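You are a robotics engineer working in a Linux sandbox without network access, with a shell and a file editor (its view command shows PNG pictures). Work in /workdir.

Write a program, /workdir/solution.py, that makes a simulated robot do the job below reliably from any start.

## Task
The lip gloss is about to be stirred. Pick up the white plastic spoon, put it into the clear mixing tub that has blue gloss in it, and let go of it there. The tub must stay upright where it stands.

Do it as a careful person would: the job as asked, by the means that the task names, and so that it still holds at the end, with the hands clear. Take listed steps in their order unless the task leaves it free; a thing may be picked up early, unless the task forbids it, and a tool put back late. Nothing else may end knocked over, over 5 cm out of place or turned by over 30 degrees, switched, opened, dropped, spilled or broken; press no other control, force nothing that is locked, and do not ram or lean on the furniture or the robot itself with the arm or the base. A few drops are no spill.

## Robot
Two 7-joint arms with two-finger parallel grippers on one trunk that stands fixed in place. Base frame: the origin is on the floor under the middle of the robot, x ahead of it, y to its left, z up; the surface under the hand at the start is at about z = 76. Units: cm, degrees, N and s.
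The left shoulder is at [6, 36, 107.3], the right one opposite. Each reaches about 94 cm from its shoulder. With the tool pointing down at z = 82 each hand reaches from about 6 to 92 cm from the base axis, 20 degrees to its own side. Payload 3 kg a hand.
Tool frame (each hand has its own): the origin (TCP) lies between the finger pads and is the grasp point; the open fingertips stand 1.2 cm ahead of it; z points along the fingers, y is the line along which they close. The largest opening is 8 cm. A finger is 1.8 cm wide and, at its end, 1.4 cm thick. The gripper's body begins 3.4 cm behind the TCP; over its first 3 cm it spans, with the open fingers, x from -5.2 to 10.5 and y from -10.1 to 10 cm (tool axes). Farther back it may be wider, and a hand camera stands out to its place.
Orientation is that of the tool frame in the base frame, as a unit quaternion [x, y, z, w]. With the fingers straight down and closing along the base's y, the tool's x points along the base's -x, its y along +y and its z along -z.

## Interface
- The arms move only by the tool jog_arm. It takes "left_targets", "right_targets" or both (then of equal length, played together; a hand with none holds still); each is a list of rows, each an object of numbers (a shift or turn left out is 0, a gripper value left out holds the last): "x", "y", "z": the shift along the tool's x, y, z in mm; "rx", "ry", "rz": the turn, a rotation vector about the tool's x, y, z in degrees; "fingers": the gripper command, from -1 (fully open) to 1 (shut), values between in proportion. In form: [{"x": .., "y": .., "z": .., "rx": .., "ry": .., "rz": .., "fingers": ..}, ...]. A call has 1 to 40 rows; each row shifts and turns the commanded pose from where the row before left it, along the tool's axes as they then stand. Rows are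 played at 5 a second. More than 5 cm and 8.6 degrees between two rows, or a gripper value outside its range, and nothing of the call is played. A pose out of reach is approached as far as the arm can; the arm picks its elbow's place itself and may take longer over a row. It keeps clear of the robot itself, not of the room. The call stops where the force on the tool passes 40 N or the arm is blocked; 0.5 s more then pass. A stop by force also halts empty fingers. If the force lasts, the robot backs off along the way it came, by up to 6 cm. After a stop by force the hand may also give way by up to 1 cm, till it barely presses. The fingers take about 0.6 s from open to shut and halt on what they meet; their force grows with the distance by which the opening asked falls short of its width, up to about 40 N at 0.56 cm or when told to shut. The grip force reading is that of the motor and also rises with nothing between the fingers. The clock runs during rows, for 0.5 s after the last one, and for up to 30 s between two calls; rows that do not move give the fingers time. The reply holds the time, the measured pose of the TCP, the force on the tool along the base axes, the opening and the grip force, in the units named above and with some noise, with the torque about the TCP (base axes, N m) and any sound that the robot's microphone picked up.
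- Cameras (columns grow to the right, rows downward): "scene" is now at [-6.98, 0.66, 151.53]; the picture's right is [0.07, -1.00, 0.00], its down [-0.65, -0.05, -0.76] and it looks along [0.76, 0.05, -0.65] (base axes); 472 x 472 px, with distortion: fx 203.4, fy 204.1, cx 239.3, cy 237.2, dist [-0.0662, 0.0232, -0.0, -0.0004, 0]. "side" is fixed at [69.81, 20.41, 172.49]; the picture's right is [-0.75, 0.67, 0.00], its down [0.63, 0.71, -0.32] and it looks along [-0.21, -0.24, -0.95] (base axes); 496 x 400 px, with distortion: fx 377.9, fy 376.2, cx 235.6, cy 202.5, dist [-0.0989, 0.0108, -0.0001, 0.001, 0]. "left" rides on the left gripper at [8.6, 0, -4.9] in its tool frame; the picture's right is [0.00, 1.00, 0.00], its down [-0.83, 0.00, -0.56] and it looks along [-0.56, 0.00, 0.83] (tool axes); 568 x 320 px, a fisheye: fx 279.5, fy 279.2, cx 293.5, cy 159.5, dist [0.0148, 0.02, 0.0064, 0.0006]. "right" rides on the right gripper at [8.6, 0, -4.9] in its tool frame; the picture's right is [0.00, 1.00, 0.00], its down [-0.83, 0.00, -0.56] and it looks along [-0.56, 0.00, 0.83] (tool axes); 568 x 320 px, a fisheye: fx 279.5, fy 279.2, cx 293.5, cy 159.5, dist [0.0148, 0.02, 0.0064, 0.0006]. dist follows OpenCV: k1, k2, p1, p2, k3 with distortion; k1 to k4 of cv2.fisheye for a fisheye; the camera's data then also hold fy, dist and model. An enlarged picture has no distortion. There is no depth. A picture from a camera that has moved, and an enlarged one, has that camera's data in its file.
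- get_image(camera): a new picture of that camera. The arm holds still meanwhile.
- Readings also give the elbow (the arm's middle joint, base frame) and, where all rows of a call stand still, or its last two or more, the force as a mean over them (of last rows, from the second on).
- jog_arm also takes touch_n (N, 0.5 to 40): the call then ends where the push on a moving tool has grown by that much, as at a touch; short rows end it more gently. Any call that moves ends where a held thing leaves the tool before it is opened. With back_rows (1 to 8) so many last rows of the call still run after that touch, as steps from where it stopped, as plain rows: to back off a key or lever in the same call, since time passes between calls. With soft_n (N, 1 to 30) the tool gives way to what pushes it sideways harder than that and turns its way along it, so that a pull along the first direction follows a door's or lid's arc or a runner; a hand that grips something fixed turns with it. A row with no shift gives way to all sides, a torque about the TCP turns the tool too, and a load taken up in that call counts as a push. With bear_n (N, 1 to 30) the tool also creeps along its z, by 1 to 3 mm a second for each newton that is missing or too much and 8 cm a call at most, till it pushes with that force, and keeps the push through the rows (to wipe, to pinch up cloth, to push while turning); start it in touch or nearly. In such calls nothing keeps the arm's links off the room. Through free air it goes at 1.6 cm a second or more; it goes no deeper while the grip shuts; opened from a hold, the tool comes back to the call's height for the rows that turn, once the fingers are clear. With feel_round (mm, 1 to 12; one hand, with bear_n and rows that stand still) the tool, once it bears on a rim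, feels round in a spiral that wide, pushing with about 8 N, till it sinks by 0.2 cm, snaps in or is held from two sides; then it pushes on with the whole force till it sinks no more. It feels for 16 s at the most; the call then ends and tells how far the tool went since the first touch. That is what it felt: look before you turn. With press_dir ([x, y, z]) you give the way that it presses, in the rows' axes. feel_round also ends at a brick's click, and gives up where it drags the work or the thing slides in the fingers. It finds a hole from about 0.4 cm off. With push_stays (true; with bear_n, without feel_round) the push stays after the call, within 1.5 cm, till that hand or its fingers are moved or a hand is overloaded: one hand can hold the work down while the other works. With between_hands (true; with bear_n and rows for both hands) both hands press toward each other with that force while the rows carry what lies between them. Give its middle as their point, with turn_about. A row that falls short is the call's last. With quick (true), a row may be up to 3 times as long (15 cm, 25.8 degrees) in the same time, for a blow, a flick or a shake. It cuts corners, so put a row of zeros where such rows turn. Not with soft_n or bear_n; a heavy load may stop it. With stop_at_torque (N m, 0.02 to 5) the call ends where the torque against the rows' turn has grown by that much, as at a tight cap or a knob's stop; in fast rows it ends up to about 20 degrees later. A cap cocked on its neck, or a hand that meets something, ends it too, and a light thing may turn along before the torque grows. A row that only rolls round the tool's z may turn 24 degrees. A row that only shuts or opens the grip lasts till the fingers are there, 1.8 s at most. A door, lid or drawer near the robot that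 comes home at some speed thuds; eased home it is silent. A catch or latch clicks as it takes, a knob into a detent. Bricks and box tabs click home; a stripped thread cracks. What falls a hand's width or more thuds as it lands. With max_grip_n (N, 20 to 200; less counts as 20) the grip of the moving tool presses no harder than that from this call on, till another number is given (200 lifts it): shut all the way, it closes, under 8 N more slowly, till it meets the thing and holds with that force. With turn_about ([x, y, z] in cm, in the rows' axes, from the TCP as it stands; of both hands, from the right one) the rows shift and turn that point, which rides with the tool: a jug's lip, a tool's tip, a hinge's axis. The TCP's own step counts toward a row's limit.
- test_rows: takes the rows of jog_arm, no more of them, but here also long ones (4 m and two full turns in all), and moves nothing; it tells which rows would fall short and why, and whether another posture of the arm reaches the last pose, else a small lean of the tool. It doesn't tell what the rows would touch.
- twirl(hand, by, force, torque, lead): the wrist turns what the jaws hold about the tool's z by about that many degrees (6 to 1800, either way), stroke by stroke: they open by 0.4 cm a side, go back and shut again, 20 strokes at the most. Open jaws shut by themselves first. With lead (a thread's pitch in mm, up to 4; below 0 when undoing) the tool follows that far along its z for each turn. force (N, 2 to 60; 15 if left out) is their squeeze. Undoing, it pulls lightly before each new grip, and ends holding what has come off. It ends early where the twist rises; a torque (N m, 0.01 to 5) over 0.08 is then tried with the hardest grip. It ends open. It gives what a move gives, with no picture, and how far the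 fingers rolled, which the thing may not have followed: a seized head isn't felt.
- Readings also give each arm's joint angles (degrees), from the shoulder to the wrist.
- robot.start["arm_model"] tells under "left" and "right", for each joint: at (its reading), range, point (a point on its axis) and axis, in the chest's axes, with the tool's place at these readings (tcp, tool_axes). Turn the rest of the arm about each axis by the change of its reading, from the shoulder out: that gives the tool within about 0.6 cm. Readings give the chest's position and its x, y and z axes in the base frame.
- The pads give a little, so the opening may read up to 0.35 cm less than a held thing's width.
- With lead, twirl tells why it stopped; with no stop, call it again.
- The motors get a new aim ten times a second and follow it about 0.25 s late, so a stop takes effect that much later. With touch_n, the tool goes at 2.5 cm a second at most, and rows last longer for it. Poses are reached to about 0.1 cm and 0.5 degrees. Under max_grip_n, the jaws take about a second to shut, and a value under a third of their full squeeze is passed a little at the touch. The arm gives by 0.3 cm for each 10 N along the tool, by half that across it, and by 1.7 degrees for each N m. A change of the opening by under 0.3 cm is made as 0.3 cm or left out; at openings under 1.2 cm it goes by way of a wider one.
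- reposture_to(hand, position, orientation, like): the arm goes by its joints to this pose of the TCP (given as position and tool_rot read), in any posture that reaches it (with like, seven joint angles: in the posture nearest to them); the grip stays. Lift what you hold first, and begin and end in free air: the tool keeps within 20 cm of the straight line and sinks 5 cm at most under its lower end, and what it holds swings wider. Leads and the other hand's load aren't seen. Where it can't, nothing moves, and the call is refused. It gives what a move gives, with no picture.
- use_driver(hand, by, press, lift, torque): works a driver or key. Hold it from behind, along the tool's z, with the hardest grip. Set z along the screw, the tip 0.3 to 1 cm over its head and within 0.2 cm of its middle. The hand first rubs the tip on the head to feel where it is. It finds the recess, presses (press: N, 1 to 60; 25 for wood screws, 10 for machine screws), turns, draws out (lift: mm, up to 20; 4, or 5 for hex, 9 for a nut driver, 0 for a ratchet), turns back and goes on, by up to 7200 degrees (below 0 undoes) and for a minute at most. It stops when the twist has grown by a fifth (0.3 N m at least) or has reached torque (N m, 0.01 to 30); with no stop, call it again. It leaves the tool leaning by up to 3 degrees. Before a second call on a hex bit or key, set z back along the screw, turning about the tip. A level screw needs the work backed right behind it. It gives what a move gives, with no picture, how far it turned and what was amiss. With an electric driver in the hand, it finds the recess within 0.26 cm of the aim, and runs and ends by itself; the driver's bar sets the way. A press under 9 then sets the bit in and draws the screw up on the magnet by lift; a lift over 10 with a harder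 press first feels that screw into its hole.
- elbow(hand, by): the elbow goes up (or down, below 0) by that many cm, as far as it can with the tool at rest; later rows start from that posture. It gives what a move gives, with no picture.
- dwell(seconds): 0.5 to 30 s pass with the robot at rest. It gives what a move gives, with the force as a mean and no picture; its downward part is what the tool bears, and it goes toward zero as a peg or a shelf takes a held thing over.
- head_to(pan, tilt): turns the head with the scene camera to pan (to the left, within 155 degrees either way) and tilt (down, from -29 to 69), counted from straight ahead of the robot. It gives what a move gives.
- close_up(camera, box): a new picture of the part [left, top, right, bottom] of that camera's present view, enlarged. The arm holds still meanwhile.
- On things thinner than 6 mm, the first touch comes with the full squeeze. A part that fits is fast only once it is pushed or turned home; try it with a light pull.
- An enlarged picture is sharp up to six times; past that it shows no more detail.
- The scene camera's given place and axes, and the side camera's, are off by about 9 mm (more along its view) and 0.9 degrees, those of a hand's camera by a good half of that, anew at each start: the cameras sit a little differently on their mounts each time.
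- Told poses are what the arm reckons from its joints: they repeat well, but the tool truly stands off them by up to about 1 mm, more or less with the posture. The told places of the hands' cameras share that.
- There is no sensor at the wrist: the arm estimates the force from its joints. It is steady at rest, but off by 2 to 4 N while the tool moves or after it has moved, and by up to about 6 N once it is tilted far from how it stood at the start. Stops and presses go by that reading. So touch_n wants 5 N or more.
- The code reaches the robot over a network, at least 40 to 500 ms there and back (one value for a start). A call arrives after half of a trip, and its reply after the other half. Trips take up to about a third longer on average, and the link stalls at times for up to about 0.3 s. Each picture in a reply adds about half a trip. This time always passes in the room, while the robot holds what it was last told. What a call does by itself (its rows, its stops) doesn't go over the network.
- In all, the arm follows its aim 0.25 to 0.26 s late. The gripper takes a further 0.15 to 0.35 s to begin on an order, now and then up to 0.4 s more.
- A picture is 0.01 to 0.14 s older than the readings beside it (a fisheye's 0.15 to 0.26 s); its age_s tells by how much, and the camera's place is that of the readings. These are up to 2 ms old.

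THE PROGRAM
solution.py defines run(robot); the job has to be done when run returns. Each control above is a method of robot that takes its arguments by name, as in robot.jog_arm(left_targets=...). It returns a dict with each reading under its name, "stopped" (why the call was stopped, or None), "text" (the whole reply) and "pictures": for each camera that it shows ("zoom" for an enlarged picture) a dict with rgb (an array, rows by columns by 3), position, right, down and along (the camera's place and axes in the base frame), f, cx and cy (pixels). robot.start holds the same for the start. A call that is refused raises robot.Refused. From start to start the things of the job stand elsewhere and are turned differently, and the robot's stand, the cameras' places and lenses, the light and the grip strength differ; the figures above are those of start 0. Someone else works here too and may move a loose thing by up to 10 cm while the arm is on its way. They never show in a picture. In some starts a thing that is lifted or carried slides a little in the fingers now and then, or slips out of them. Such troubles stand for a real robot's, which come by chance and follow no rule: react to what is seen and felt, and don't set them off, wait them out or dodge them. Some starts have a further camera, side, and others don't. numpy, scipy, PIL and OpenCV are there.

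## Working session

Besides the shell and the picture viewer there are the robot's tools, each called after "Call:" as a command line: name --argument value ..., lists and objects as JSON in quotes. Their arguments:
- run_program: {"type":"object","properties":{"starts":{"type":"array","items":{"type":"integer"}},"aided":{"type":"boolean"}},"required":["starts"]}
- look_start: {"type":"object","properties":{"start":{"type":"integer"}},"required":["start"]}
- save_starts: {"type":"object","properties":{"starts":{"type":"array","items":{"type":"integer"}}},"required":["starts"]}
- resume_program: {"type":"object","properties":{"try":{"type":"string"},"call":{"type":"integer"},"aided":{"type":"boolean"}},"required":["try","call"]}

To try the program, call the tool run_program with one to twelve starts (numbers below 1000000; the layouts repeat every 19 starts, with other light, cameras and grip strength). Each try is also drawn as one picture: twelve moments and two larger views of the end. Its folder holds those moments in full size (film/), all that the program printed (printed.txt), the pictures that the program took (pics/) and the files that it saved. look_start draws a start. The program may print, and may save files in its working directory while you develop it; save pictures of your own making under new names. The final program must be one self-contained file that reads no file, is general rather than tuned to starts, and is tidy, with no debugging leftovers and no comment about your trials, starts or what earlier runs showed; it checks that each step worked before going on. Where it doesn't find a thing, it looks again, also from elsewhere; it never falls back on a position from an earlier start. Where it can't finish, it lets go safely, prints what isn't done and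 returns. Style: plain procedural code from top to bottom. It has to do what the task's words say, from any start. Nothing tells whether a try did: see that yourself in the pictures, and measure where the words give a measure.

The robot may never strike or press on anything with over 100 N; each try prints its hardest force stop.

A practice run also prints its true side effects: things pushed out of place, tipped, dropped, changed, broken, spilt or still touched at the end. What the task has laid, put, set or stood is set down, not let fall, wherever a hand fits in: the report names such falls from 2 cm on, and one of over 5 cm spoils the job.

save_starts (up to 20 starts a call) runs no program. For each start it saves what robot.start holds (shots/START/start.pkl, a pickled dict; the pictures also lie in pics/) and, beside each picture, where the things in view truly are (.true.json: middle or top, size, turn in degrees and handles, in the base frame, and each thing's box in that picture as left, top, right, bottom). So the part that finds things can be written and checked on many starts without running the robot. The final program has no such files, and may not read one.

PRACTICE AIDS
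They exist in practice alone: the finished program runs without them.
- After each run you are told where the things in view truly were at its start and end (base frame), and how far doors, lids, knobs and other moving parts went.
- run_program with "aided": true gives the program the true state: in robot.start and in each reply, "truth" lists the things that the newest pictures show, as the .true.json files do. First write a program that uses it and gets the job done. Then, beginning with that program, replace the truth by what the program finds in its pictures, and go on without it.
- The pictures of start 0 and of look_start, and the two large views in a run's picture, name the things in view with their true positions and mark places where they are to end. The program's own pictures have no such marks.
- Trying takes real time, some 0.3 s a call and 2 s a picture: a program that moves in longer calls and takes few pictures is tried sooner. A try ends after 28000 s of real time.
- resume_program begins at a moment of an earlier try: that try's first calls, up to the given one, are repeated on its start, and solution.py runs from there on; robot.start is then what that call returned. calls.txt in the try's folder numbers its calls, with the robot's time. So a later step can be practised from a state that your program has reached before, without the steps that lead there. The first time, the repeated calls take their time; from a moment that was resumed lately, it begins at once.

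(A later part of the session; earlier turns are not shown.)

```bash
cd /workdir && cp full.py solution.py; grep -H EXP runs/008_*/log.txt | sed 's/runs.008_//; s/.log.txt//; s/, /,/g'
```

```text
start19: EXP s=6.3 g28.2 held=True 21s [0.64,0.96]t6o0.7 [0.6,0.9]t5o0.7 [0.35,0.96]t5o0.7 [0.48,0.96]t5o0.7 [0.4,0.95]t5o0.7 [0.45,0.9]t5o0.7 [0.4,0.89]t5o0.7 [0.46,0.92]t5o0.7 [0.43,0.96]t5o0.7 [0.43,0.95]t5o0.7 [0.45,0.95]t5o0.7 [0.48,0.91]t5o0.7
start19: EXP s=9.0 g22.0 held=False 3s [-1.92,1.06]t4o0.74 [-1.84,1.01]t3o0.74 [-0.16,9.7]t12o0.0
start19: EXP s=6.3 g22.4 held=False 6s [0.82,1.02]t8o0.74 [0.77,1.08]t10o0.74 [0.79,1.12]t10o0.74 [0.74,1.1]t9o0.74 [3.83,9.77]t4o0.0
start19: EXP s=9.0 g28.5 held=True 18s [-1.82,1.03]t4o0.74 [-1.79,1.03]t4o0.74 [-1.87,1.04]t4o0.74 [-1.85,1.1]t4o0.74 [-1.56,1.04]t4o0.74 [-1.63,1.1]t4o0.74 [-1.61,1.1]t4o0.74 [-1.58,1.11]t4o0.74 [-1.6,1.14]t4o0.74 [-1.53,1.07]t4o0.74 [-1.58,1.05]t4o0.74 [-1.56,1.06]t4o0.74
start19: EXP s=6.3 g21.8 held=False 8s [0.73,1.01]t7o0.74 [0.78,1.11]t7o0.74 [0.73,1.07]t7o0.74 [0.72,1.1]t9o0.74 [0.57,1.17]t8o0.7 [-2.28,9.77]t5o0.0
start19: EXP s=9.0 g22.1 held=False 17s [-1.91,1.01]t4o0.74 [-1.98,1.05]t4o0.74 [-2.0,0.98]t4o0.74 [-1.98,1.04]t4o0.74 [-1.96,1.04]t4o0.74 [-1.96,1.0]t4o0.74 [-1.84,1.02]t4o0.74 [-1.81,1.08]t4o0.74 [-1.49,1.05]t4o0.74 [-1.47,1.14]t3o0.74 [4.71,9.79]t9o0.0
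start21: EXP s=6.3 g41.3 held=True 19s [0.71,1.02]t5o0.73 [0.74,1.06]t6o0.73 [0.86,1.06]t6o0.73 [0.81,1.11]t8o0.73 [0.77,1.17]t8o0.73 [0.8,1.16]t8o0.73 [0.8,1.14]t7o0.73 [0.86,1.13]t8o0.73 [0.81,1.19]t8o0.73 [0.86,1.15]t8o0.73 [0.81,1.11]t8o0.73 [0.82,1.22]t8o0.73
start21: EXP s=9.0 g42.4 held=True 18s [-1.88,1.05]t4o0.73 [-1.87,1.08]t3o0.73 [-1.87,1.07]t3o0.73 [-1.82,1.13]t3o0.73 [-1.89,1.03]t3o0.73 [-1.79,1.09]t3o0.73 [-1.93,1.13]t3o0.73 [-1.77,1.11]t3o0.73 [-1.87,1.07]t3o0.73 [-1.78,1.12]t3o0.73 [-1.81,1.09]t4o0.73 [-1.83,1.1]t3o0.73
start21: EXP s=6.3 g41.8 held=True 17s [0.75,1.01]t4o0.75 [0.77,1.1]t4o0.75 [0.73,1.12]t4o0.75 [0.8,1.07]t4o0.75 [0.71,1.08]t4o0.75 [0.83,1.1]t4o0.75 [0.74,1.02]t4o0.75 [0.79,1.04]t4o0.75 [0.77,1.1]t4o0.75 [0.76,1.08]t4o0.75 [0.77,1.11]t4o0.75 [0.86,1.12]t5o0.75
start21: EXP s=9.0 g41.9 held=True 18s [-1.94,1.01]t4o0.75 [-1.88,0.99]t4o0.75 [-1.94,1.01]t5o0.75 [-1.9,1.02]t4o0.75 [-1.93,0.98]t4o0.75 [-1.92,1.02]t4o0.75 [-1.94,1.03]t4o0.75 [-1.92,1.06]t4o0.75 [-1.95,1.05]t4o0.75 [-1.88,1.0]t4o0.75 [-1.96,1.05]t4o0.75 [-1.92,1.02]t4o0.73
start21: EXP s=6.3 g41.6 held=True 18s [0.74,1.12]t9o0.7 [0.78,1.1]t9o0.7 [0.78,1.02]t9o0.7 [0.79,1.06]t9o0.7 [0.77,1.03]t9o0.7 [0.79,1.1]t9o0.7 [0.77,1.11]t9o0.7 [0.84,1.1]t9o0.7 [0.78,1.13]t9o0.7 [0.83,1.05]t9o0.7 [0.83,1.08]t9o0.7 [0.8,1.08]t9o0.7
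start21: EXP s=9.0 g42.4 held=True 18s [-1.88,1.07]t6o0.73 [-1.92,1.1]t5o0.73 [-1.92,1.12]t6o0.73 [-1.9,1.13]t5o0.73 [-1.94,1.15]t6o0.73 [-1.95,1.15]t5o0.73 [-1.96,1.14]t5o0.73 [-1.93,1.12]t5o0.73 [-1.9,1.13]t5o0.73 [-1.86,1.16]t6o0.73 [-1.94,1.1]t5o0.73 [-1.93,1.14]t5o0.73
start28: EXP s=6.3 g25.6 held=False 7s [0.81,1.06]t4o0.77 [0.78,1.06]t4o0.77 [0.8,1.01]t4o0.77 [0.83,1.09]t4o0.77 [0.81,1.06]t4o0.77 [-3.71,9.8]t9o0.0
start28: EXP s=9.0 g37.8 held=True 17s [-1.93,1.08]t6o0.74 [-1.95,1.14]t5o0.74 [-1.95,1.21]t5o0.74 [-1.92,1.2]t5o0.74 [-1.93,1.15]t5o0.74 [-1.98,1.12]t5o0.74 [-1.95,1.16]t5o0.74 [-2.02,1.15]t5o0.74 [-1.95,1.17]t5o0.74 [-1.96,1.21]t5o0.74 [-1.91,1.16]t5o0.74 [-1.96,1.16]t5o0.74
start28: EXP s=6.3 g27.6 held=False 2s [0.89,1.18]t9o0.72 [0.9,1.15]t10o0.72 [1.18,9.75]t8o0.0
start28: EXP s=9.0 g29.6 held=False 9s [-1.86,1.07]t6o0.74 [-1.8,1.13]t5o0.74 [-1.87,1.15]t5o0.74 [-1.81,1.18]t6o0.74 [-1.88,1.15]t5o0.72 [4.45,9.77]t4o0.0
start28: EXP s=6.3 g38.1 held=True 17s [0.84,1.12]t4o0.74 [0.83,1.07]t4o0.74 [0.88,1.07]t4o0.74 [0.74,1.11]t4o0.74 [0.45,1.13]t7o0.72 [0.45,1.08]t7o0.72 [0.49,1.12]t7o0.72 [0.49,1.08]t7o0.72 [0.48,1.1]t7o0.72 [0.35,1.08]t9o0.69 [0.28,1.13]t8o0.69 [0.28,1.07]t11o0.67
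start28: EXP s=9.0 g29.4 held=False 14s [-1.83,1.12]t4o0.74 [-1.75,1.32]t3o0.74 [-1.81,1.36]t3o0.74 [-1.85,1.32]t3o0.74 [-1.77,1.39]t3o0.74 [-1.61,1.3]t3o0.72 [-1.48,1.39]t3o0.72 [-1.43,1.36]t3o0.72 [-1.46,1.34]t3o0.72 [1.57,9.73]t4o0.0
```

```bash
cd /workdir; wc -l full.py; cat full.py
```

```text
645 full.py
"""Put the white plastic spoon into the clear tub that holds the blue gloss.

Lengths are in cm and angles in degrees. A hand's pose is (position, yaw, tilt): yaw is the heading of the side
of the hand that faces away from its camera, and tilt lowers that side. A spoon's pose is (bowl, yaw, pitch):
bowl is the point under its bowl, yaw is the heading from handle to bowl, and pitch raises the handle.
"""
import itertools

import cv2
import numpy as np
from scipy import ndimage
from scipy.spatial.transform import Rotation

UP = np.array([0.0, 0.0, 1.0])
TABLE = 76.0
WORK_AREA = np.array([60.0, 0.0, TABLE])
TRAVEL_LEVEL = TABLE + 15.0
ATTEMPTS = 10

SIDES = {"left": 1, "right": -1}
SHOULDERS = {hand: np.array([6.0, 36.0 * side, 107.3]) for hand, side in SIDES.items()}
PARK = np.array([38.0, 42.0, 112.0])
PARK_JOINTS = [0, -43, 0, 150, 0, 73, 0]
WRIST_SWING = 165.0
FINGERTIP = 1.2
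OPEN = 3.2
# The hand's outermost points, in the tool frame: fingers, body, the box on its back and the camera.
HAND_POINTS = np.array(
    [[x, y, z] for x in (-0.9, 0.9) for y, z in [(-5, -2), (-3.1, 1.2), (3.1, 1.2), (5, -2)]]
    + [[x, y, z] for x in (-2.5, 2.5) for y in np.linspace(-10, 10, 9) for z in (-3.4, -6)]
    + [[x, y, z] for x in (-5.2, 7, 11) for y in (-2.5, 0, 2.5) for z in (-4.5, -6, -8.5)])
# One side of what a held spoon's handle and the fingers cover in the hand's own picture.
HELD_OUTLINE = np.array([[6.5, 0.65, 1.0], [1.3, 0.65, 1.0], [0.9, 0.6, 1.15], [0.9, 2, 1.15], [0.9, 2.1, -0.3], [0.9, 5, -3]])

GLOSS_LEVEL = TABLE + 1.4
GLOSS_HALF_SIZES = np.array([4.35, 4.7])
RIM_LEVEL = TABLE + 7.4
RIM_RADIUS = 7.8
TIP_FROM_MIDDLE = 3.3

# The spoon's outline: distance from the bowl's tip, half width, height over what it lies on.
SPOON = np.array([
    [0.0, 0.05, 0.7], [0.2, 0.35, 0.7], [0.7, 0.72, 0.7], [1.2, 0.97, 0.7], [1.9, 1.16, 0.7], [2.9, 1.22, 0.7],
    [3.4, 1.17, 0.7], [3.9, 0.95, 0.67], [4.5, 0.6, 0.65], [5.2, 0.45, 0.68], [6.3, 0.41, 0.85], [7.3, 0.43, 0.8],
    [8.3, 0.45, 0.7], [9.3, 0.46, 0.6], [10.3, 0.48, 0.5], [11.0, 0.49, 0.44], [11.7, 0.5, 0.37], [12.4, 0.51, 0.3],
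    [13.0, 0.52, 0.25], [13.5, 0.52, 0.2], [13.95, 0.38, 0.17], [14.15, 0.2, 0.15], [14.2, 0.05, 0.15]])
WHOLE_SPOON = np.split(np.arange(len(SPOON)), [3, 7, 10, 15, 20])
ABOVE_GLOSS = WHOLE_SPOON[2:]
BEHIND_FINGERS = WHOLE_SPOON[4:]
SPOON_TINT = np.array([0.0, 0.05, 0.18])
BOWL_AT = 2.4
GRIP_AT = 9.0

readings = {}
hand_yaws = {}
camera_shifts = {}


# ---------------------------------------------------------------- geometry

def heading(degrees):
    angle = np.radians(degrees)
    return np.stack([np.cos(angle), np.sin(angle), 0 * angle], -1)


def bearing(start, end):
    return np.degrees(np.arctan2(end[1] - start[1], end[0] - start[0]))


def apart(first, second):
    """The distance as seen from above."""
    return np.linalg.norm((first - second)[..., :2], axis=-1)


def unwrap(angle, near):
    return near + (angle - near + 180) % 360 - 180


def tool_rotation(yaw, tilt):
    return Rotation.from_euler("ZY", [yaw, 180 + tilt], degrees=True)


def spoon_axes(yaws, pitches):
    """Columns: toward the bowl, to the left, out of the hollow side."""
    return Rotation.from_euler("ZY", np.stack(np.broadcast_arrays(yaws, pitches), -1), degrees=True).as_matrix()


def spoon_point(spoon, from_tip, height=0.0):
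    bowl, yaw, pitch = spoon
    return bowl + spoon_axes(yaw, pitch) @ [BOWL_AT - from_tip, 0, height]


def level_grid(centre, half, step):
    ticks = np.arange(-half, half + step / 2, step)
    x, y = np.meshgrid(ticks, ticks, indexing="ij")
    return centre + np.stack([x, y, 0 * x], -1)


def search(score, spreads, count=500):
    """The offsets that score best and their score, found by narrowing a cloud of trials."""
    random, bound = np.random.default_rng(0), 3 * np.array(spreads)
    best, spread = np.zeros(len(spreads)), np.diag(np.square(spreads))
    for _ in range(9):
        trials = random.multivariate_normal(best, spread, count, check_valid="ignore").clip(-bound, bound)
        leaders = trials[np.argsort(-score(trials))[:30]]
        best, spread = leaders.mean(0), 2 * np.cov(leaders.T)
    return best, score(best[None])[0]


# ---------------------------------------------------------------- pictures

def project(pic, points):
    axes = np.array([pic["right"], pic["down"], pic["along"]])
    x, y, z = np.moveaxis((points - pic["position"]) @ axes.T, -1, 0)
    k = pic.get("dist")
    if pic.get("model") == "fisheye":
        radius = np.hypot(x, y) + 1e-9
        angle = np.arctan2(radius, z)
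        scale = angle * np.polyval([k[3], k[2], k[1], k[0], 1], angle ** 2) / radius
    else:
        z = np.maximum(z, 1e-3)
        scale = (1 if k is None else np.polyval([k[4], k[1], k[0], 1], (x * x + y * y) / z ** 2)) / z
    return pic["f"] * x * scale + pic["cx"], pic.get("fy", pic["f"]) * y * scale + pic["cy"]


def sample(pic, image, points):
    """The image's values where the points show; NaN outside the picture."""
    column, row = project(pic, points)
    return ndimage.map_coordinates(image, [row, column], order=1, cval=np.nan, output=np.float32)


def log_colours(pic):
    return np.log(cv2.GaussianBlur(pic["rgb"].astype(np.float32), (0, 0), 0.8) + 6)


def whiteness(pic):
    colours = log_colours(pic) - SPOON_TINT
    return colours.min(2) - 0.7 * colours.max(2)


def blueness(pic):
    """High on the gloss; NaN where the picture's own hand and the spoon in it are in the way."""
    red, green, blue = np.moveaxis(log_colours(pic), -1, 0)
    image = blue - np.maximum(red, green) - np.abs(red - green)
    if "hidden" in pic:
        cv2.fillPoly(image, [np.stack(project(pic, pic["hidden"]), -1).astype(np.int32)], float("nan"))
    return image


def camera_shift(pic, position, axes, opening):
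    """How far a hand's camera sits off its told place (tool axes), from where the pads show, and the fit's score."""
    grey = log_colours(pic).mean(2)
    back = [[0.9, opening / 2 + 0.9, z] for z in np.linspace(-0.2, 0.85, 6)]
    tip = [[0.9, opening / 2 + y, 1.0] for y in np.linspace(0.2, 0.75, 4)]
    outward = 0.07 * np.array([[0, 1, 0]] * len(back) + [[0, 0, 1]] * len(tip))
    both_fingers = np.array([[[1, 1, 1]], [[1, -1, 1]]])

    def score(shifts):
        outside, inside = [sample(pic, grey, position + (points * both_fingers - shifts[:, None, None]) @ axes.T)
                           for points in (np.array(back + tip) + outward, np.array(back + tip) - outward)]
        return np.tanh(np.nan_to_num(outside - inside) / 0.8).mean((1, 2))

    return search(score, [0.55, 0.45, 0.65], 5000)


def spoon_match(pic, white, bowls, yaws, pitches, margin, parts):
    """Near 1 for a pose at which each of those parts of the outline is whiter just inside than just outside."""
    slope = np.gradient(SPOON[:, :2], axis=0)
    outward = np.stack([-slope[:, 1], slope[:, 0], 0 * slope[:, 0]], 1) / np.linalg.norm(slope, axis=1)[:, None]
    to_base = spoon_axes(yaws, pitches).transpose(0, 2, 1)[:, None]
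    both_sides = np.array([[[-1, 1, 1]], [[-1, -1, 1]]])
    inside, outside = [sample(pic, white, bowls[..., None, None, :] + ((points - [BOWL_AT, 0, 0]) * both_sides) @ to_base)
                       for points in (SPOON - margin * outward, SPOON + margin * outward)]
    edges = np.tanh(np.nan_to_num(inside - outside) / 0.25)
    scores = np.array([(edges.min(1) + edges.mean(1))[:, part].mean(1) / 2 for part in parts])
    return (scores.min(0) + scores.mean(0)) / 2


def fit_spoon(pic, white, spoon, margin, parts, rise):
    """Refine a spoon's pose, letting its height change by about rise. One that looks level is kept level."""
    bowl, yaw, pitch = spoon
    sight = pic["position"] - bowl
    ways = np.array([heading(yaw), heading(yaw + 90), sight / sight[2]])

    def score(offsets):
        return spoon_match(pic, white, bowl + offsets[:, :3] @ ways, yaw + offsets[:, 3], pitch + offsets[:, 4], margin, parts)

    best, value = search(score, [0.6, 0.3, rise, 2.5, 5 if pitch else 0])
    return (bowl + best[:3] @ ways, yaw + best[3], pitch + best[4] if pitch + best[4] > 12 else 0.0), value


def find_spoon(pic, centre, half, parts=WHOLE_SPOON):
    """The likeliest white spoon, lying or leaning, with its bowl in the square about centre, and its score."""
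    white, step = whiteness(pic), 0.4
    grid = level_grid(centre + 0.9 * UP, half, step)
    top = np.nan_to_num(sample(pic, white, grid) - np.median(white))
    xx, yy, xy = [ndimage.gaussian_filter(top, 1.1 / step, order=order) for order in [(2, 0), (0, 2), (1, 1)]]
    blobs = -(xx + yy) / 2 - np.hypot((xx - yy) / 2, xy)
    peaks = blobs == ndimage.maximum_filter(blobs, 7)
    yaws, pitches, slides = np.array(list(itertools.product(np.arange(0.0, 360, 3), [0, 22, 32, 42], [-0.5, 0.5]))).T
    guesses = []
    for peak in grid[peaks][np.argsort(-blobs[peaks])[:60]]:
        bowls = peak - 0.7 * UP + slides[:, None] * heading(yaws)
        scores = spoon_match(pic, white, bowls, yaws, pitches, 0.42, parts)
        for leaning in (False, True):
            index = np.argmax(scores * ((pitches > 0) == leaning))
            guesses.append(((bowls[index], yaws[index], pitches[index]), scores[index]))
    guesses.sort(key=lambda guess: -guess[1])
    near = np.linalg.norm(pic["position"] - centre) / pic["f"] < 0.135 and pic.get("model") == "fisheye"
    margin, rise = (0.17, 0.5) if near else (0.3, 0.0)
    fits = [fit_spoon(pic, white, spoon, margin, parts, rise) for spoon, _ in guesses[:6]]
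    return max(fits, key=lambda fit: fit[1] - 0.04 * (fit[0][2] > 0))


def fit_gloss(pic, guess, spread, margin):
    """Refine the middle of the gloss by the edge of its rounded square; also gives the fit's score."""
    blue, angles = blueness(pic), np.arange(0.0, 360, 6)
    radii = (np.abs(heading(angles)[:, :2] / GLOSS_HALF_SIZES) ** 3).sum(1) ** (-1 / 3)

    def score(offsets):
        middles, rays = guess + offsets * [1, 1, 0], heading(angles + offsets[:, 2:])
        inside, outside = [sample(pic, blue, middles[:, None] + (radii + shift)[:, None] * rays) for shift in (-margin, margin)]
        return np.tanh(np.nan_to_num(inside - outside) / 0.3).mean(1)

    best, value = search(score, [spread, spread, 30])
    return guess + best * [1, 1, 0], value


def find_gloss(pic, centre, half):
    """The middle of the blue gloss in the square about centre, or None; also how strongly it shows."""
    step = 0.5
    grid = level_grid(np.array([*centre[:2], GLOSS_LEVEL]), half, step)
    top = np.clip(sample(pic, blueness(pic), grid), 0, 0.7)
    small, large = [ndimage.gaussian_filter(np.nan_to_num(top), size / step)
                    / ndimage.gaussian_filter(1.0 - np.isnan(top), size / step).clip(0.4) for size in (2.5, 6)]
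    patches = small - large
    rough, _ = fit_gloss(pic, grid.reshape(-1, 3)[patches.argmax()], 2.0, 0.9)
    middle, value = fit_gloss(pic, rough, 0.4, 0.4)
    return (middle, patches.max() * value) if patches.max() > 0.11 and value > 0.35 else (None, 0.0)


def gloss_stayed(before, now, tub):
    """Whether the gloss that shows past the fingers is where an earlier picture had it."""
    grid = level_grid(tub, 8, 0.25)
    blues = np.array([sample(pic, blueness(pic), grid) for pic in (before, now)])
    first, second = blues[:, ~np.isnan(blues).any(0)] > 0.35
    print("   stayed", (first != second).sum(), (first & second).sum())  # DEV
    return (first != second).sum() < (first & second).sum() + 20


def bare_spot(pic, spoon, tub, hands):
    """A place well within the hands' reach that looks, all round, like the surface under the spoon."""
    grid = level_grid(WORK_AREA, 60, 1.0)
    colours = np.stack([sample(pic, channel, grid) for channel in np.moveaxis(log_colours(pic), -1, 0)], -1)
    middle = spoon_point(spoon, 7.0)
    change = np.nan_to_num(colours - np.nanmedian(colours[apart(grid, middle) < 6], axis=0), nan=9.0)
    unlike = ndimage.gaussian_filter(np.ptp(change, axis=2) + 0.5 * np.abs(change.mean(2)), 1.0)
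    cost = ndimage.maximum_filter(unlike, footprint=apart(level_grid(np.zeros(3), 10, 1.0), 0) <= 10)
    cost += 0.002 * apart(grid, middle) + 0.1 * np.maximum(26 - apart(grid, tub), 0)
    for hand in hands:
        cost += 0.1 * np.maximum(np.abs(apart(grid, SHOULDERS[hand]) - 54) - 15, 0)
    return grid.reshape(-1, 3)[cost.argmin()]


def held_spoon(pic, position, axes):
    """The held spoon's tip (tool frame) and droop, from how its handle shows; None if it doesn't sit as it should."""
    white = whiteness(pic)
    yaw, tilt = np.degrees([np.arctan2(-axes[0, 1], axes[1, 1]), np.arctan2(axes[2, 0], -axes[2, 2])])

    def poses(offsets):
        slides, shifts, droops = offsets.T
        grips = position + np.stack([slides, shifts, 0 * slides + FINGERTIP], 1) @ axes.T
        return grips + (GRIP_AT - BOWL_AT) * spoon_axes(yaw, tilt + droops)[:, :, 0], yaw, tilt + droops

    best, value = search(lambda offsets: spoon_match(pic, white, *poses(offsets), 0.06, BEHIND_FINGERS), [1, 0.07, 12], 3000)
    bowls, _, pitches = poses(best[None])
    print("   held", np.round(best, 2), round(value, 2))  # DEV
    if value < 0.35 or not -1.5 < best[0] < 1.5 or not -12 < best[2] < 25:
        return None
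    return (spoon_point((bowls[0], yaw, pitches[0]), 0, SPOON[0, 2]) - position) @ axes, best[2]


# ---------------------------------------------------------------- the arms

def hand_frame(hand):
    return np.array(readings[hand + "_position"]), Rotation.from_quat(readings[hand + "_tool_rot"]).as_matrix()


def hand_pose(hand):
    """Position, yaw (counted on through full turns) and tilt."""
    position, axes = hand_frame(hand)
    hand_yaws[hand] = unwrap(np.degrees(np.arctan2(-axes[0, 1], axes[1, 1])), hand_yaws.get(hand, 0.0))
    return position, hand_yaws[hand], np.degrees(np.arctan2(axes[2, 0], -axes[2, 2]))


def wrist_yaw(hand, position, yaw):
    """The yaw within the wrist's swing at that position that comes nearest to the wanted one."""
    middle = bearing(SHOULDERS[hand], position) - 45 * SIDES[hand]
    return np.clip(unwrap(yaw, middle), middle - WRIST_SWING, middle + WRIST_SWING)


def rows_along(hand, way, step, turn):
    position, yaw, tilt = hand_pose(hand)
    rotation, rows = Rotation.from_quat(readings[hand + "_tool_rot"]), []
    for goal, goal_yaw, goal_tilt in way:
        count = int(max(np.linalg.norm(goal - position) / step, np.hypot(goal_yaw - yaw, goal_tilt - tilt) / turn)) + 1
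        for share in np.arange(1, count + 1) / count:
            following = tool_rotation(yaw + share * (goal_yaw - yaw), tilt + share * (goal_tilt - tilt))
            shift = rotation.inv().apply(goal - position) * 10 / count
            twist = (rotation.inv() * following).as_rotvec(degrees=True)
            rows.append(dict(zip(["x", "y", "z", "rx", "ry", "rz"], map(float, [*shift, *twist]))))
            rotation = following
        position, yaw, tilt = goal, goal_yaw, goal_tilt
    return rows
< truncated lines 317-319 >
..., hand, way):
    return "fall short" not in robot.test_rows(**{hand + "_targets": rows_along(hand, way, 15, 30)})["text"]


def move(robot, hand, way, step=4.0, **limits):
    """Go through the poses; tells whether the hand got to the last one without a stop."""
    rows = rows_along(hand, way, step, 7.5) + [{}]
    for first in range(0, len(rows), 20):
        readings.update(robot.jog_arm(**{hand + "_targets": rows[first:first + 20]}, **limits))
        position, yaw, tilt = hand_pose(hand)
        if readings["stopped"]:
            break
    goal, goal_yaw, goal_tilt = way[-1]
    log(hand, way[-1])  # DEV
    return not readings["stopped"] and np.linalg.norm(goal - position) < 0.6 and np.hypot(goal_yaw - yaw, goal_tilt - tilt) < 4


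def set_fingers(robot, hand, opening):
    readings.update(robot.jog_arm(**{hand + "_targets": [{"fingers": 1 - opening / 4}, {}, {}]}))
    log(hand)  # DEV


def holding(hand):
    return 0.3 < readings[hand + "_opening"] < 1.5


def look(robot, hand):
    """A picture from the hand's camera, with the camera's place put right by the best view of the fingers so far."""
    pic = dict(robot.get_image(camera=hand)["pictures"][hand])
    position, axes = hand_frame(hand)
    if not holding(hand):
        fit = camera_shift(pic, position, axes, readings[hand + "_opening"])
        camera_shifts[hand] = max(camera_shifts[hand], fit, key=lambda fit: fit[1])
        print("   shift", np.round(fit[0], 2), round(fit[1], 2))  # DEV
    else:
        pic["hidden"] = position + np.vstack([HELD_OUTLINE, np.flipud(HELD_OUTLINE) * [1, -1, 1]]) @ axes.T
    pic["position"] = pic["position"] + axes @ camera_shifts[hand][0]
    return pic


def rise(robot, hand, level):
    position, yaw, tilt = hand_pose(hand)
    return position[2] > level - 0.5 or move(robot, hand, [(np.array([*position[:2], level]), yaw, tilt)], step=2.5)


def park(robot, hand):
    """Take the empty hand up and aside, out of the head camera's view, and bring the arm into its usual posture."""
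    goal = PARK * [1, SIDES[hand], 1]
    if np.linalg.norm(hand_pose(hand)[0] - goal) < 1:
        return
    rise(robot, hand, TRAVEL_LEVEL + 4)
    move(robot, hand, [(goal, 0.0, 0.0)])
    if np.abs(np.subtract(readings[hand + "_joint angles"], PARK_JOINTS)).max() > 25:
        try:
            readings.update(robot.reposture_to(hand=hand, position=goal.tolist(), orientation=[0, 1, 0, 0], like=PARK_JOINTS))
            hand_yaws[hand] = 0.0
            log(hand)  # DEV
        except robot.Refused as refusal:
            print("The arm keeps its posture:", refusal)
    set_fingers(robot, hand, OPEN)


# ---------------------------------------------------------------- the steps

def table_views(robot):
    """Sets of pictures of the table: from the head, then from the side camera, then from the hands."""
    for pan in (0, 30, -30):
        readings.update(robot.head_to(pan=pan, tilt=48))
        pics = [robot.get_image(camera="scene")["pictures"]["scene"]]
        size = np.array(pics[0]["rgb"].shape[1::-1])
        for turn in (-27, 0, 27):
            middle, half = np.array(project(pics[0], 60 * heading(pan + turn) + TABLE * UP)), 0.36 * pics[0]["f"]
            box = np.clip([middle - half, middle + half], 0, size).astype(int).ravel().tolist()
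            pics.append(robot.close_up(camera="scene", box=box)["pictures"]["zoom"])
        yield pics
    if "side" in robot.start["pictures"]:
        yield [robot.get_image(camera="side")["pictures"]["side"]]
    for hand, side in SIDES.items():
        pics = []
        for x, y in [(45, 30), (45, 0), (62, 0), (62, 30)]:
            move(robot, hand, [(np.array([x, y * side, TABLE + 30]), 0.0, 0.0)])
            pics.append(look(robot, hand))
        park(robot, hand)
        yield pics


def survey(robot):
    """The tub's middle, the spoon's pose (each None if it shows nowhere) and an overview of the table."""
    tub = spoon = overview = None
    for pics in table_views(robot):
        overview = overview or pics[0]
        if tub is None:
            tub, _ = max((find_gloss(pic, WORK_AREA, 60) for pic in pics), key=lambda found: found[1])
        if spoon is None:
            found, score = max((find_spoon(pic, WORK_AREA - [8, 0, 0], 48) for pic in pics), key=lambda found: found[1])
            spoon = found if score > 0.62 else None
            print("   survey", show(found), round(score, 2), "tub", tub)  # DEV
        if tub is not None and spoon is not None:
            break
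    return tub, spoon, overview


def grasp_pose(hand, spoon, grasp):
    """The hand's pose for a grasp: (distance from the spoon's tip, camera on the bowl's side, lean of the hand)."""
    from_tip, flipped, lean = grasp
    _, yaw, pitch = spoon
    position = spoon_point(spoon, from_tip, FINGERTIP + 0.9 * np.sin(np.radians(abs(lean))))
    return position, wrist_yaw(hand, position, yaw + 180 * flipped), lean + (-pitch if flipped else pitch)


def backed(pose, distance):
    """The pose drawn back along the fingers."""
    position, yaw, tilt = pose
    return position - tool_rotation(yaw, tilt).apply([0, 0, distance]), yaw, tilt


def choose_grasp(robot, hand, spoon, tub, spare_reach):
    """The plainest grasp that the hand reaches while it stays off the tub and the table, or None."""
    for lean, from_tip, flipped in itertools.product((0, -20, 20), (GRIP_AT, 6.5, 12.5), (False, True)):
        position, yaw, tilt = grasp_pose(hand, spoon, (from_tip, flipped, lean))
        points = position + tool_rotation(yaw, tilt).apply(HAND_POINTS)
        low = points[points[:, 2] < RIM_LEVEL + 0.7]
        if (apart(low, tub) < RIM_RADIUS + 0.7).any() or points[8:, 2].min() < spoon[0][2] + 1:
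            continue
        farther = (position + spare_reach * heading(bearing(SHOULDERS[hand], position)), yaw, tilt)
        if apart(position, SHOULDERS[hand]) < 86 and in_reach(robot, hand, [backed(farther, 14), farther]):
            return from_tip, flipped, lean
    return None


def pick_up(robot, hand, spoon, tub, grasp):
    """Close in on the spoon by the hand's camera and grip it. Gives the grasp and the spoon's pose, or None."""
    for height, ahead in [(20, 5), (10, 1.5), (10, 1.5), (10, 1.5)]:
        middle, yaw = spoon_point(spoon, 7.0), grasp_pose(hand, spoon, grasp)[1]
        move(robot, hand, [(middle + height * UP - ahead * heading(yaw), yaw, 0.0)])
        if readings["stopped"]:
            return None
        pic = look(robot, hand)
        seen, score = find_spoon(pic, np.array([*middle[:2], TABLE]), 8 + height)
        print("   hover", show(seen), round(score, 2))  # DEV
        if score < 0.5:
            return None
        gloss, _ = find_gloss(pic, tub, 15)
        tub = tub if gloss is None else gloss
        settled = apart(spoon_point(seen, 7.0), middle) < 2 and abs(unwrap(seen[1] - spoon[1], 0)) < 10
        spoon, before, grasp = seen, grasp, choose_grasp(robot, hand, seen, tub, 0)
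        if grasp is None:
            return None
        if height < 20 and settled and grasp == before:
            break
    else:
        return None

    pose = grasp_pose(hand, spoon, grasp)
    if not move(robot, hand, [backed(pose, 8), backed(pose, 1.4)], step=2.5):
        return None
    if not move(robot, hand, [backed(pose, -0.6)], step=0.11, touch_n=6):
        position = hand_pose(hand)[0]
        if not readings["stopped"] or np.linalg.norm(position - pose[0]) > 0.9:
            return None
        move(robot, hand, [backed((position, *pose[1:]), 0.1)])
    set_fingers(robot, hand, 0)
    if not holding(hand):
        set_fingers(robot, hand, OPEN)
        return None
    return grasp, spoon


def carry(robot, hand, tub, way):
    """Lift the spoon clear and take it through the poses; tells whether it is still in the hand and nothing was met."""
    position, yaw, tilt = hand_pose(hand)
    clear = max(position[2], TRAVEL_LEVEL) if apart(position, tub) < 25 else max(position[2], TABLE + 4.5)
    move(robot, hand, [(np.array([*position[:2], clear]), yaw, tilt)] + way, step=3)
    return holding(hand) and not readings["stopped"]


def lay_down(robot, hand, tub, spots, yaw, tilt):
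    """Lay the spoon on the first of the spots at which the fingers feel a surface, and let go."""
    for spot in spots:
        turned = wrist_yaw(hand, spot, yaw)
        carry(robot, hand, tub, [(np.array([*spot[:2], max(hand_pose(hand)[0][2], TABLE + 8)]), turned, tilt)])
        if not holding(hand):
            break
        if move(robot, hand, [(np.array([*spot[:2], TABLE + 3.5]), turned, tilt)], step=1, touch_n=8):
            move(robot, hand, [(np.array([*spot[:2], TABLE + 0.5]), turned, tilt)], step=0.17, touch_n=6)
        if readings["stopped"]:
            position, turned, _ = hand_pose(hand)
            move(robot, hand, [(position + 0.2 * UP, turned, tilt)])
            break
    set_fingers(robot, hand, OPEN)


def tub_view(hand, tub):
    """The pose from which the hand's camera looks down into the tub, with a held spoon's bowl toward the shoulder."""
    yaw = bearing(SHOULDERS[hand], tub) - 180 * SIDES[hand]
    return np.array([*tub[:2], TRAVEL_LEVEL + 2]) + 3.5 * heading(yaw), yaw, 30.0


def release_pose(robot, hand, tub, held):
    """The hand's pose with the spoon's bowl in the gloss and its handle just over the far rim; None if out of reach."""
    tip, droop = held
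    yaw = tub_view(hand, tub)[1]
    for pitch in (39, 45, 51, 57):
        tilt = min(pitch - droop, 53)
        position = tub + TIP_FROM_MIDDLE * heading(yaw) - 0.1 * UP - tool_rotation(yaw, tilt).apply(tip)
        if in_reach(robot, hand, [(position + 8.5 * UP - heading(yaw), yaw, tilt), (position - heading(yaw), yaw, tilt)]):
            return position, yaw, tilt
    return None


def put_in(robot, hand, tub):
    """Take the held spoon to the tub, lower it in and let go. Gives the tub's middle as last seen."""
    position, yaw, _ = tub_view(hand, tub)
    if not carry(robot, hand, tub, [(position + 20 * heading(yaw) - 2 * UP, yaw, 0.0), tub_view(hand, tub)]):
        return tub
    for attempt in range(5):
        if attempt and not carry(robot, hand, tub, [tub_view(hand, tub)]):
            break
        view = look(robot, hand)
        gloss, _ = find_gloss(view, tub, 22)
        print("   gloss", gloss, _)  # DEV
        if gloss is None:
            break
        centred, tub = apart(gloss, tub) < 4.5, gloss
        if not centred:
            continue
        held = held_spoon(view, *hand_frame(hand))
        pose = held and release_pose(robot, hand, tub, held)
        if not pose:
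            break
        if not move(robot, hand, [(pose[0] + 8.5 * UP, *pose[1:])], step=2):
            continue
        pic = look(robot, hand)
        held = held_spoon(pic, *hand_frame(hand))
        pose = held and release_pose(robot, hand, tub, held)
        if not pose or not gloss_stayed(view, pic, tub):
            continue
        move(robot, hand, [(pose[0] + 8 * UP, *pose[1:]), pose], step=0.5, touch_n=7)
        arrived = holding(hand) and np.linalg.norm(hand_pose(hand)[0] - pose[0]) < 1.2
        if arrived and gloss_stayed(view, look(robot, hand), tub):
            set_fingers(robot, hand, 2.6)
            break
    return tub


def spoon_in_tub(robot, hand, tub):
    """Look into the tub with the empty hand: the spoon's bowl has to stand in the gloss, its handle leaning up."""
    rise(robot, hand, TRAVEL_LEVEL)
    if readings[hand + "_opening"] < 2:
        set_fingers(robot, hand, OPEN)
    for lift in (0, 5):
        position, yaw, tilt = tub_view(hand, tub)
        move(robot, hand, [(position + lift * UP, yaw, tilt)])
        pic = look(robot, hand)
        gloss, _ = find_gloss(pic, tub, 22)
        if gloss is not None:
            tub = gloss
            spoon, score = find_spoon(pic, tub - 0.5 * UP, 6, ABOVE_GLOSS)
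            print("   in tub", gloss, show(spoon), round(score, 2))  # DEV
            if score > 0.5 and apart(spoon[0], tub) < 4.5 and spoon[0][2] < GLOSS_LEVEL + 1.5:
                return True
    return False


def run(robot):
    readings.update(robot.start)
    hand_yaws.clear()
    camera_shifts.update({hand: (np.zeros(3), 0.5) for hand in SIDES})
    trouble = "the spoon could not be brought there"

    for _ in range(ATTEMPTS):
        for hand in SIDES:
            park(robot, hand)
        tub, spoon, overview = survey(robot)
        if tub is None:
            trouble = "the tub with the blue gloss was not found"
            break
        hands = sorted(SIDES, key=lambda hand: apart(SHOULDERS[hand], tub))
        placer = hands[0]
        if spoon is None or apart(spoon[0], tub) < 5:
            trouble = None if spoon_in_tub(robot, placer, tub) else "the white spoon was not found"
            break

        # The hand nearer to the tub takes the spoon if it can; otherwise the other one brings it within its reach.
        picked = None
        for hand in hands:
            grasp = choose_grasp(robot, hand, spoon, tub, 3)
            if grasp is not None:
                picked = pick_up(robot, hand, spoon, tub, grasp)
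                break
        if picked is None:
            continue
        (from_tip, flipped, lean), lying = picked
        origin = hand_pose(hand)[0]

        if hand == placer and (from_tip, flipped, lean, lying[2]) == (GRIP_AT, False, 0, 0):
            tub = put_in(robot, hand, tub)
            if not holding(hand) and apart(hand_pose(hand)[0], tub) < 15 and spoon_in_tub(robot, hand, tub):
                trouble = None
                break
        if holding(hand):
            spot = bare_spot(overview, spoon, tub, {hand, placer})
            print("   spot", spot)  # DEV
            lay_down(robot, hand, tub, [spot, origin], 0.0, lean)

    for hand in SIDES:
        park(robot, hand)
    print(f"Not done: the spoon is not in the tub; {trouble}." if trouble else "Done: the spoon stands in the gloss.")


def show(spoon):  # DEV
    return f"mid {np.round(spoon_point(spoon, 7.1), 2)} yaw {spoon[1]:.1f} pitch {spoon[2]:.0f}"  # DEV


def log(hand, goal=None):  # DEV
    p, yaw, tilt = hand_pose(hand)  # DEV
    T = {t["name"]: t for t in readings.get("truth", [])}  # DEV
    s = f"{readings['t']:.1f} {hand[0]} {np.round(p, 1)} y{yaw:.0f} t{tilt:.0f} o{readings[hand + '_opening']} q{np.round(readings[hand + '_joint angles']).astype(int).tolist()}"  # DEV
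    if goal is not None: s += f" e{np.linalg.norm(goal[0] - p):.1f}/{np.hypot(goal[1] - yaw, goal[2] - tilt):.0f}"  # DEV
    if readings["stopped"]: s += " STOP " + readings["stopped"].split(";")[0][11:]  # DEV
    for n in ("plastic spoon", "mixing tub"):  # DEV
        if n in T: s += f" |{T[n]['centre']} {T[n]['yaw']:.0f} {T[n]['tilt']}"  # DEV
    with open("log.txt", "a") as f: f.write(s + "\n")  # DEV


def print(*a):  # DEV
    import builtins  # DEV
    with open("log.txt", "a") as f: builtins.print(*a, file=f)  # DEV
    if not str(a[0]).startswith(" "): builtins.print(*a)  # DEV
```

```bash
cd /workdir; sed -n 314,322p full.py; cat brief.py; ls runs | tail -20; cat tile.py
```

```text
    return rows


def in_reach(robot, hand, way):
    return "fall short" not in robot.test_rows(**{hand + "_targets": rows_along(hand, way, 15, 30)})["text"]


def move(robot, hand, way, step=4.0, **limits):
    """Go through the poses; tells whether the hand got to the last one without a stop."""
import sys,re
for d in sys.argv[1:]:
    print('==',d)
    for l in open(d+'/log.txt'):
        if 'shift' in l or 'changed by as much' in l and ' t-0 ' in l+'' and False: continue
        l=re.sub(r' q\[[^]]*\]','',l.rstrip()); l=l.replace('the force on the tool changed by as much as was asked','touch').replace('(left hand): ','').replace('(right hand): ','')
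        l=re.sub(r'\s+',' ',l)
        keep=l.startswith(' ') or ('STOP' in l and 'touch' not in l) or re.search(r' e(0\.[6-9]|[1-9])|/[4-9]|/\d\d',l) or (' o0.' in l and ' e' not in l) or not l[0].isdigit()
        if keep: print(l[:150])
005_start7
005_start8
006_start1
006_start14
006_start4
007_start19
007_start21
007_start22
007_start24
007_start25
007_start26
007_start27
007_start28
007_start29
007_start30
007_start31
007_start32
008_start19
008_start21
008_start28
import sys,cv2,numpy as np
out,n=sys.argv[1],int(sys.argv[2]); ims=[]
for f in sys.argv[3:]:
    a=cv2.imread(f); cv2.putText(a,'/'.join(f.split('/')[-3::2])[:-4],(4,14),0,0.45,(0,255,255),1); ims.append(a)
rows=[]
for k in range(0,len(ims),n):
    r=ims[k:k+n]; h=max(a.shape[0] for a in r)
    rows.append(np.hstack([np.pad(a,((0,h-a.shape[0]),(0,2),(0,0))) for a in r]))
w=max(r.shape[1] for r in rows)
cv2.imwrite(out,np.vstack([np.pad(r,((0,2),(0,w-r.shape[1]),(0,0))) for r in rows]))
```

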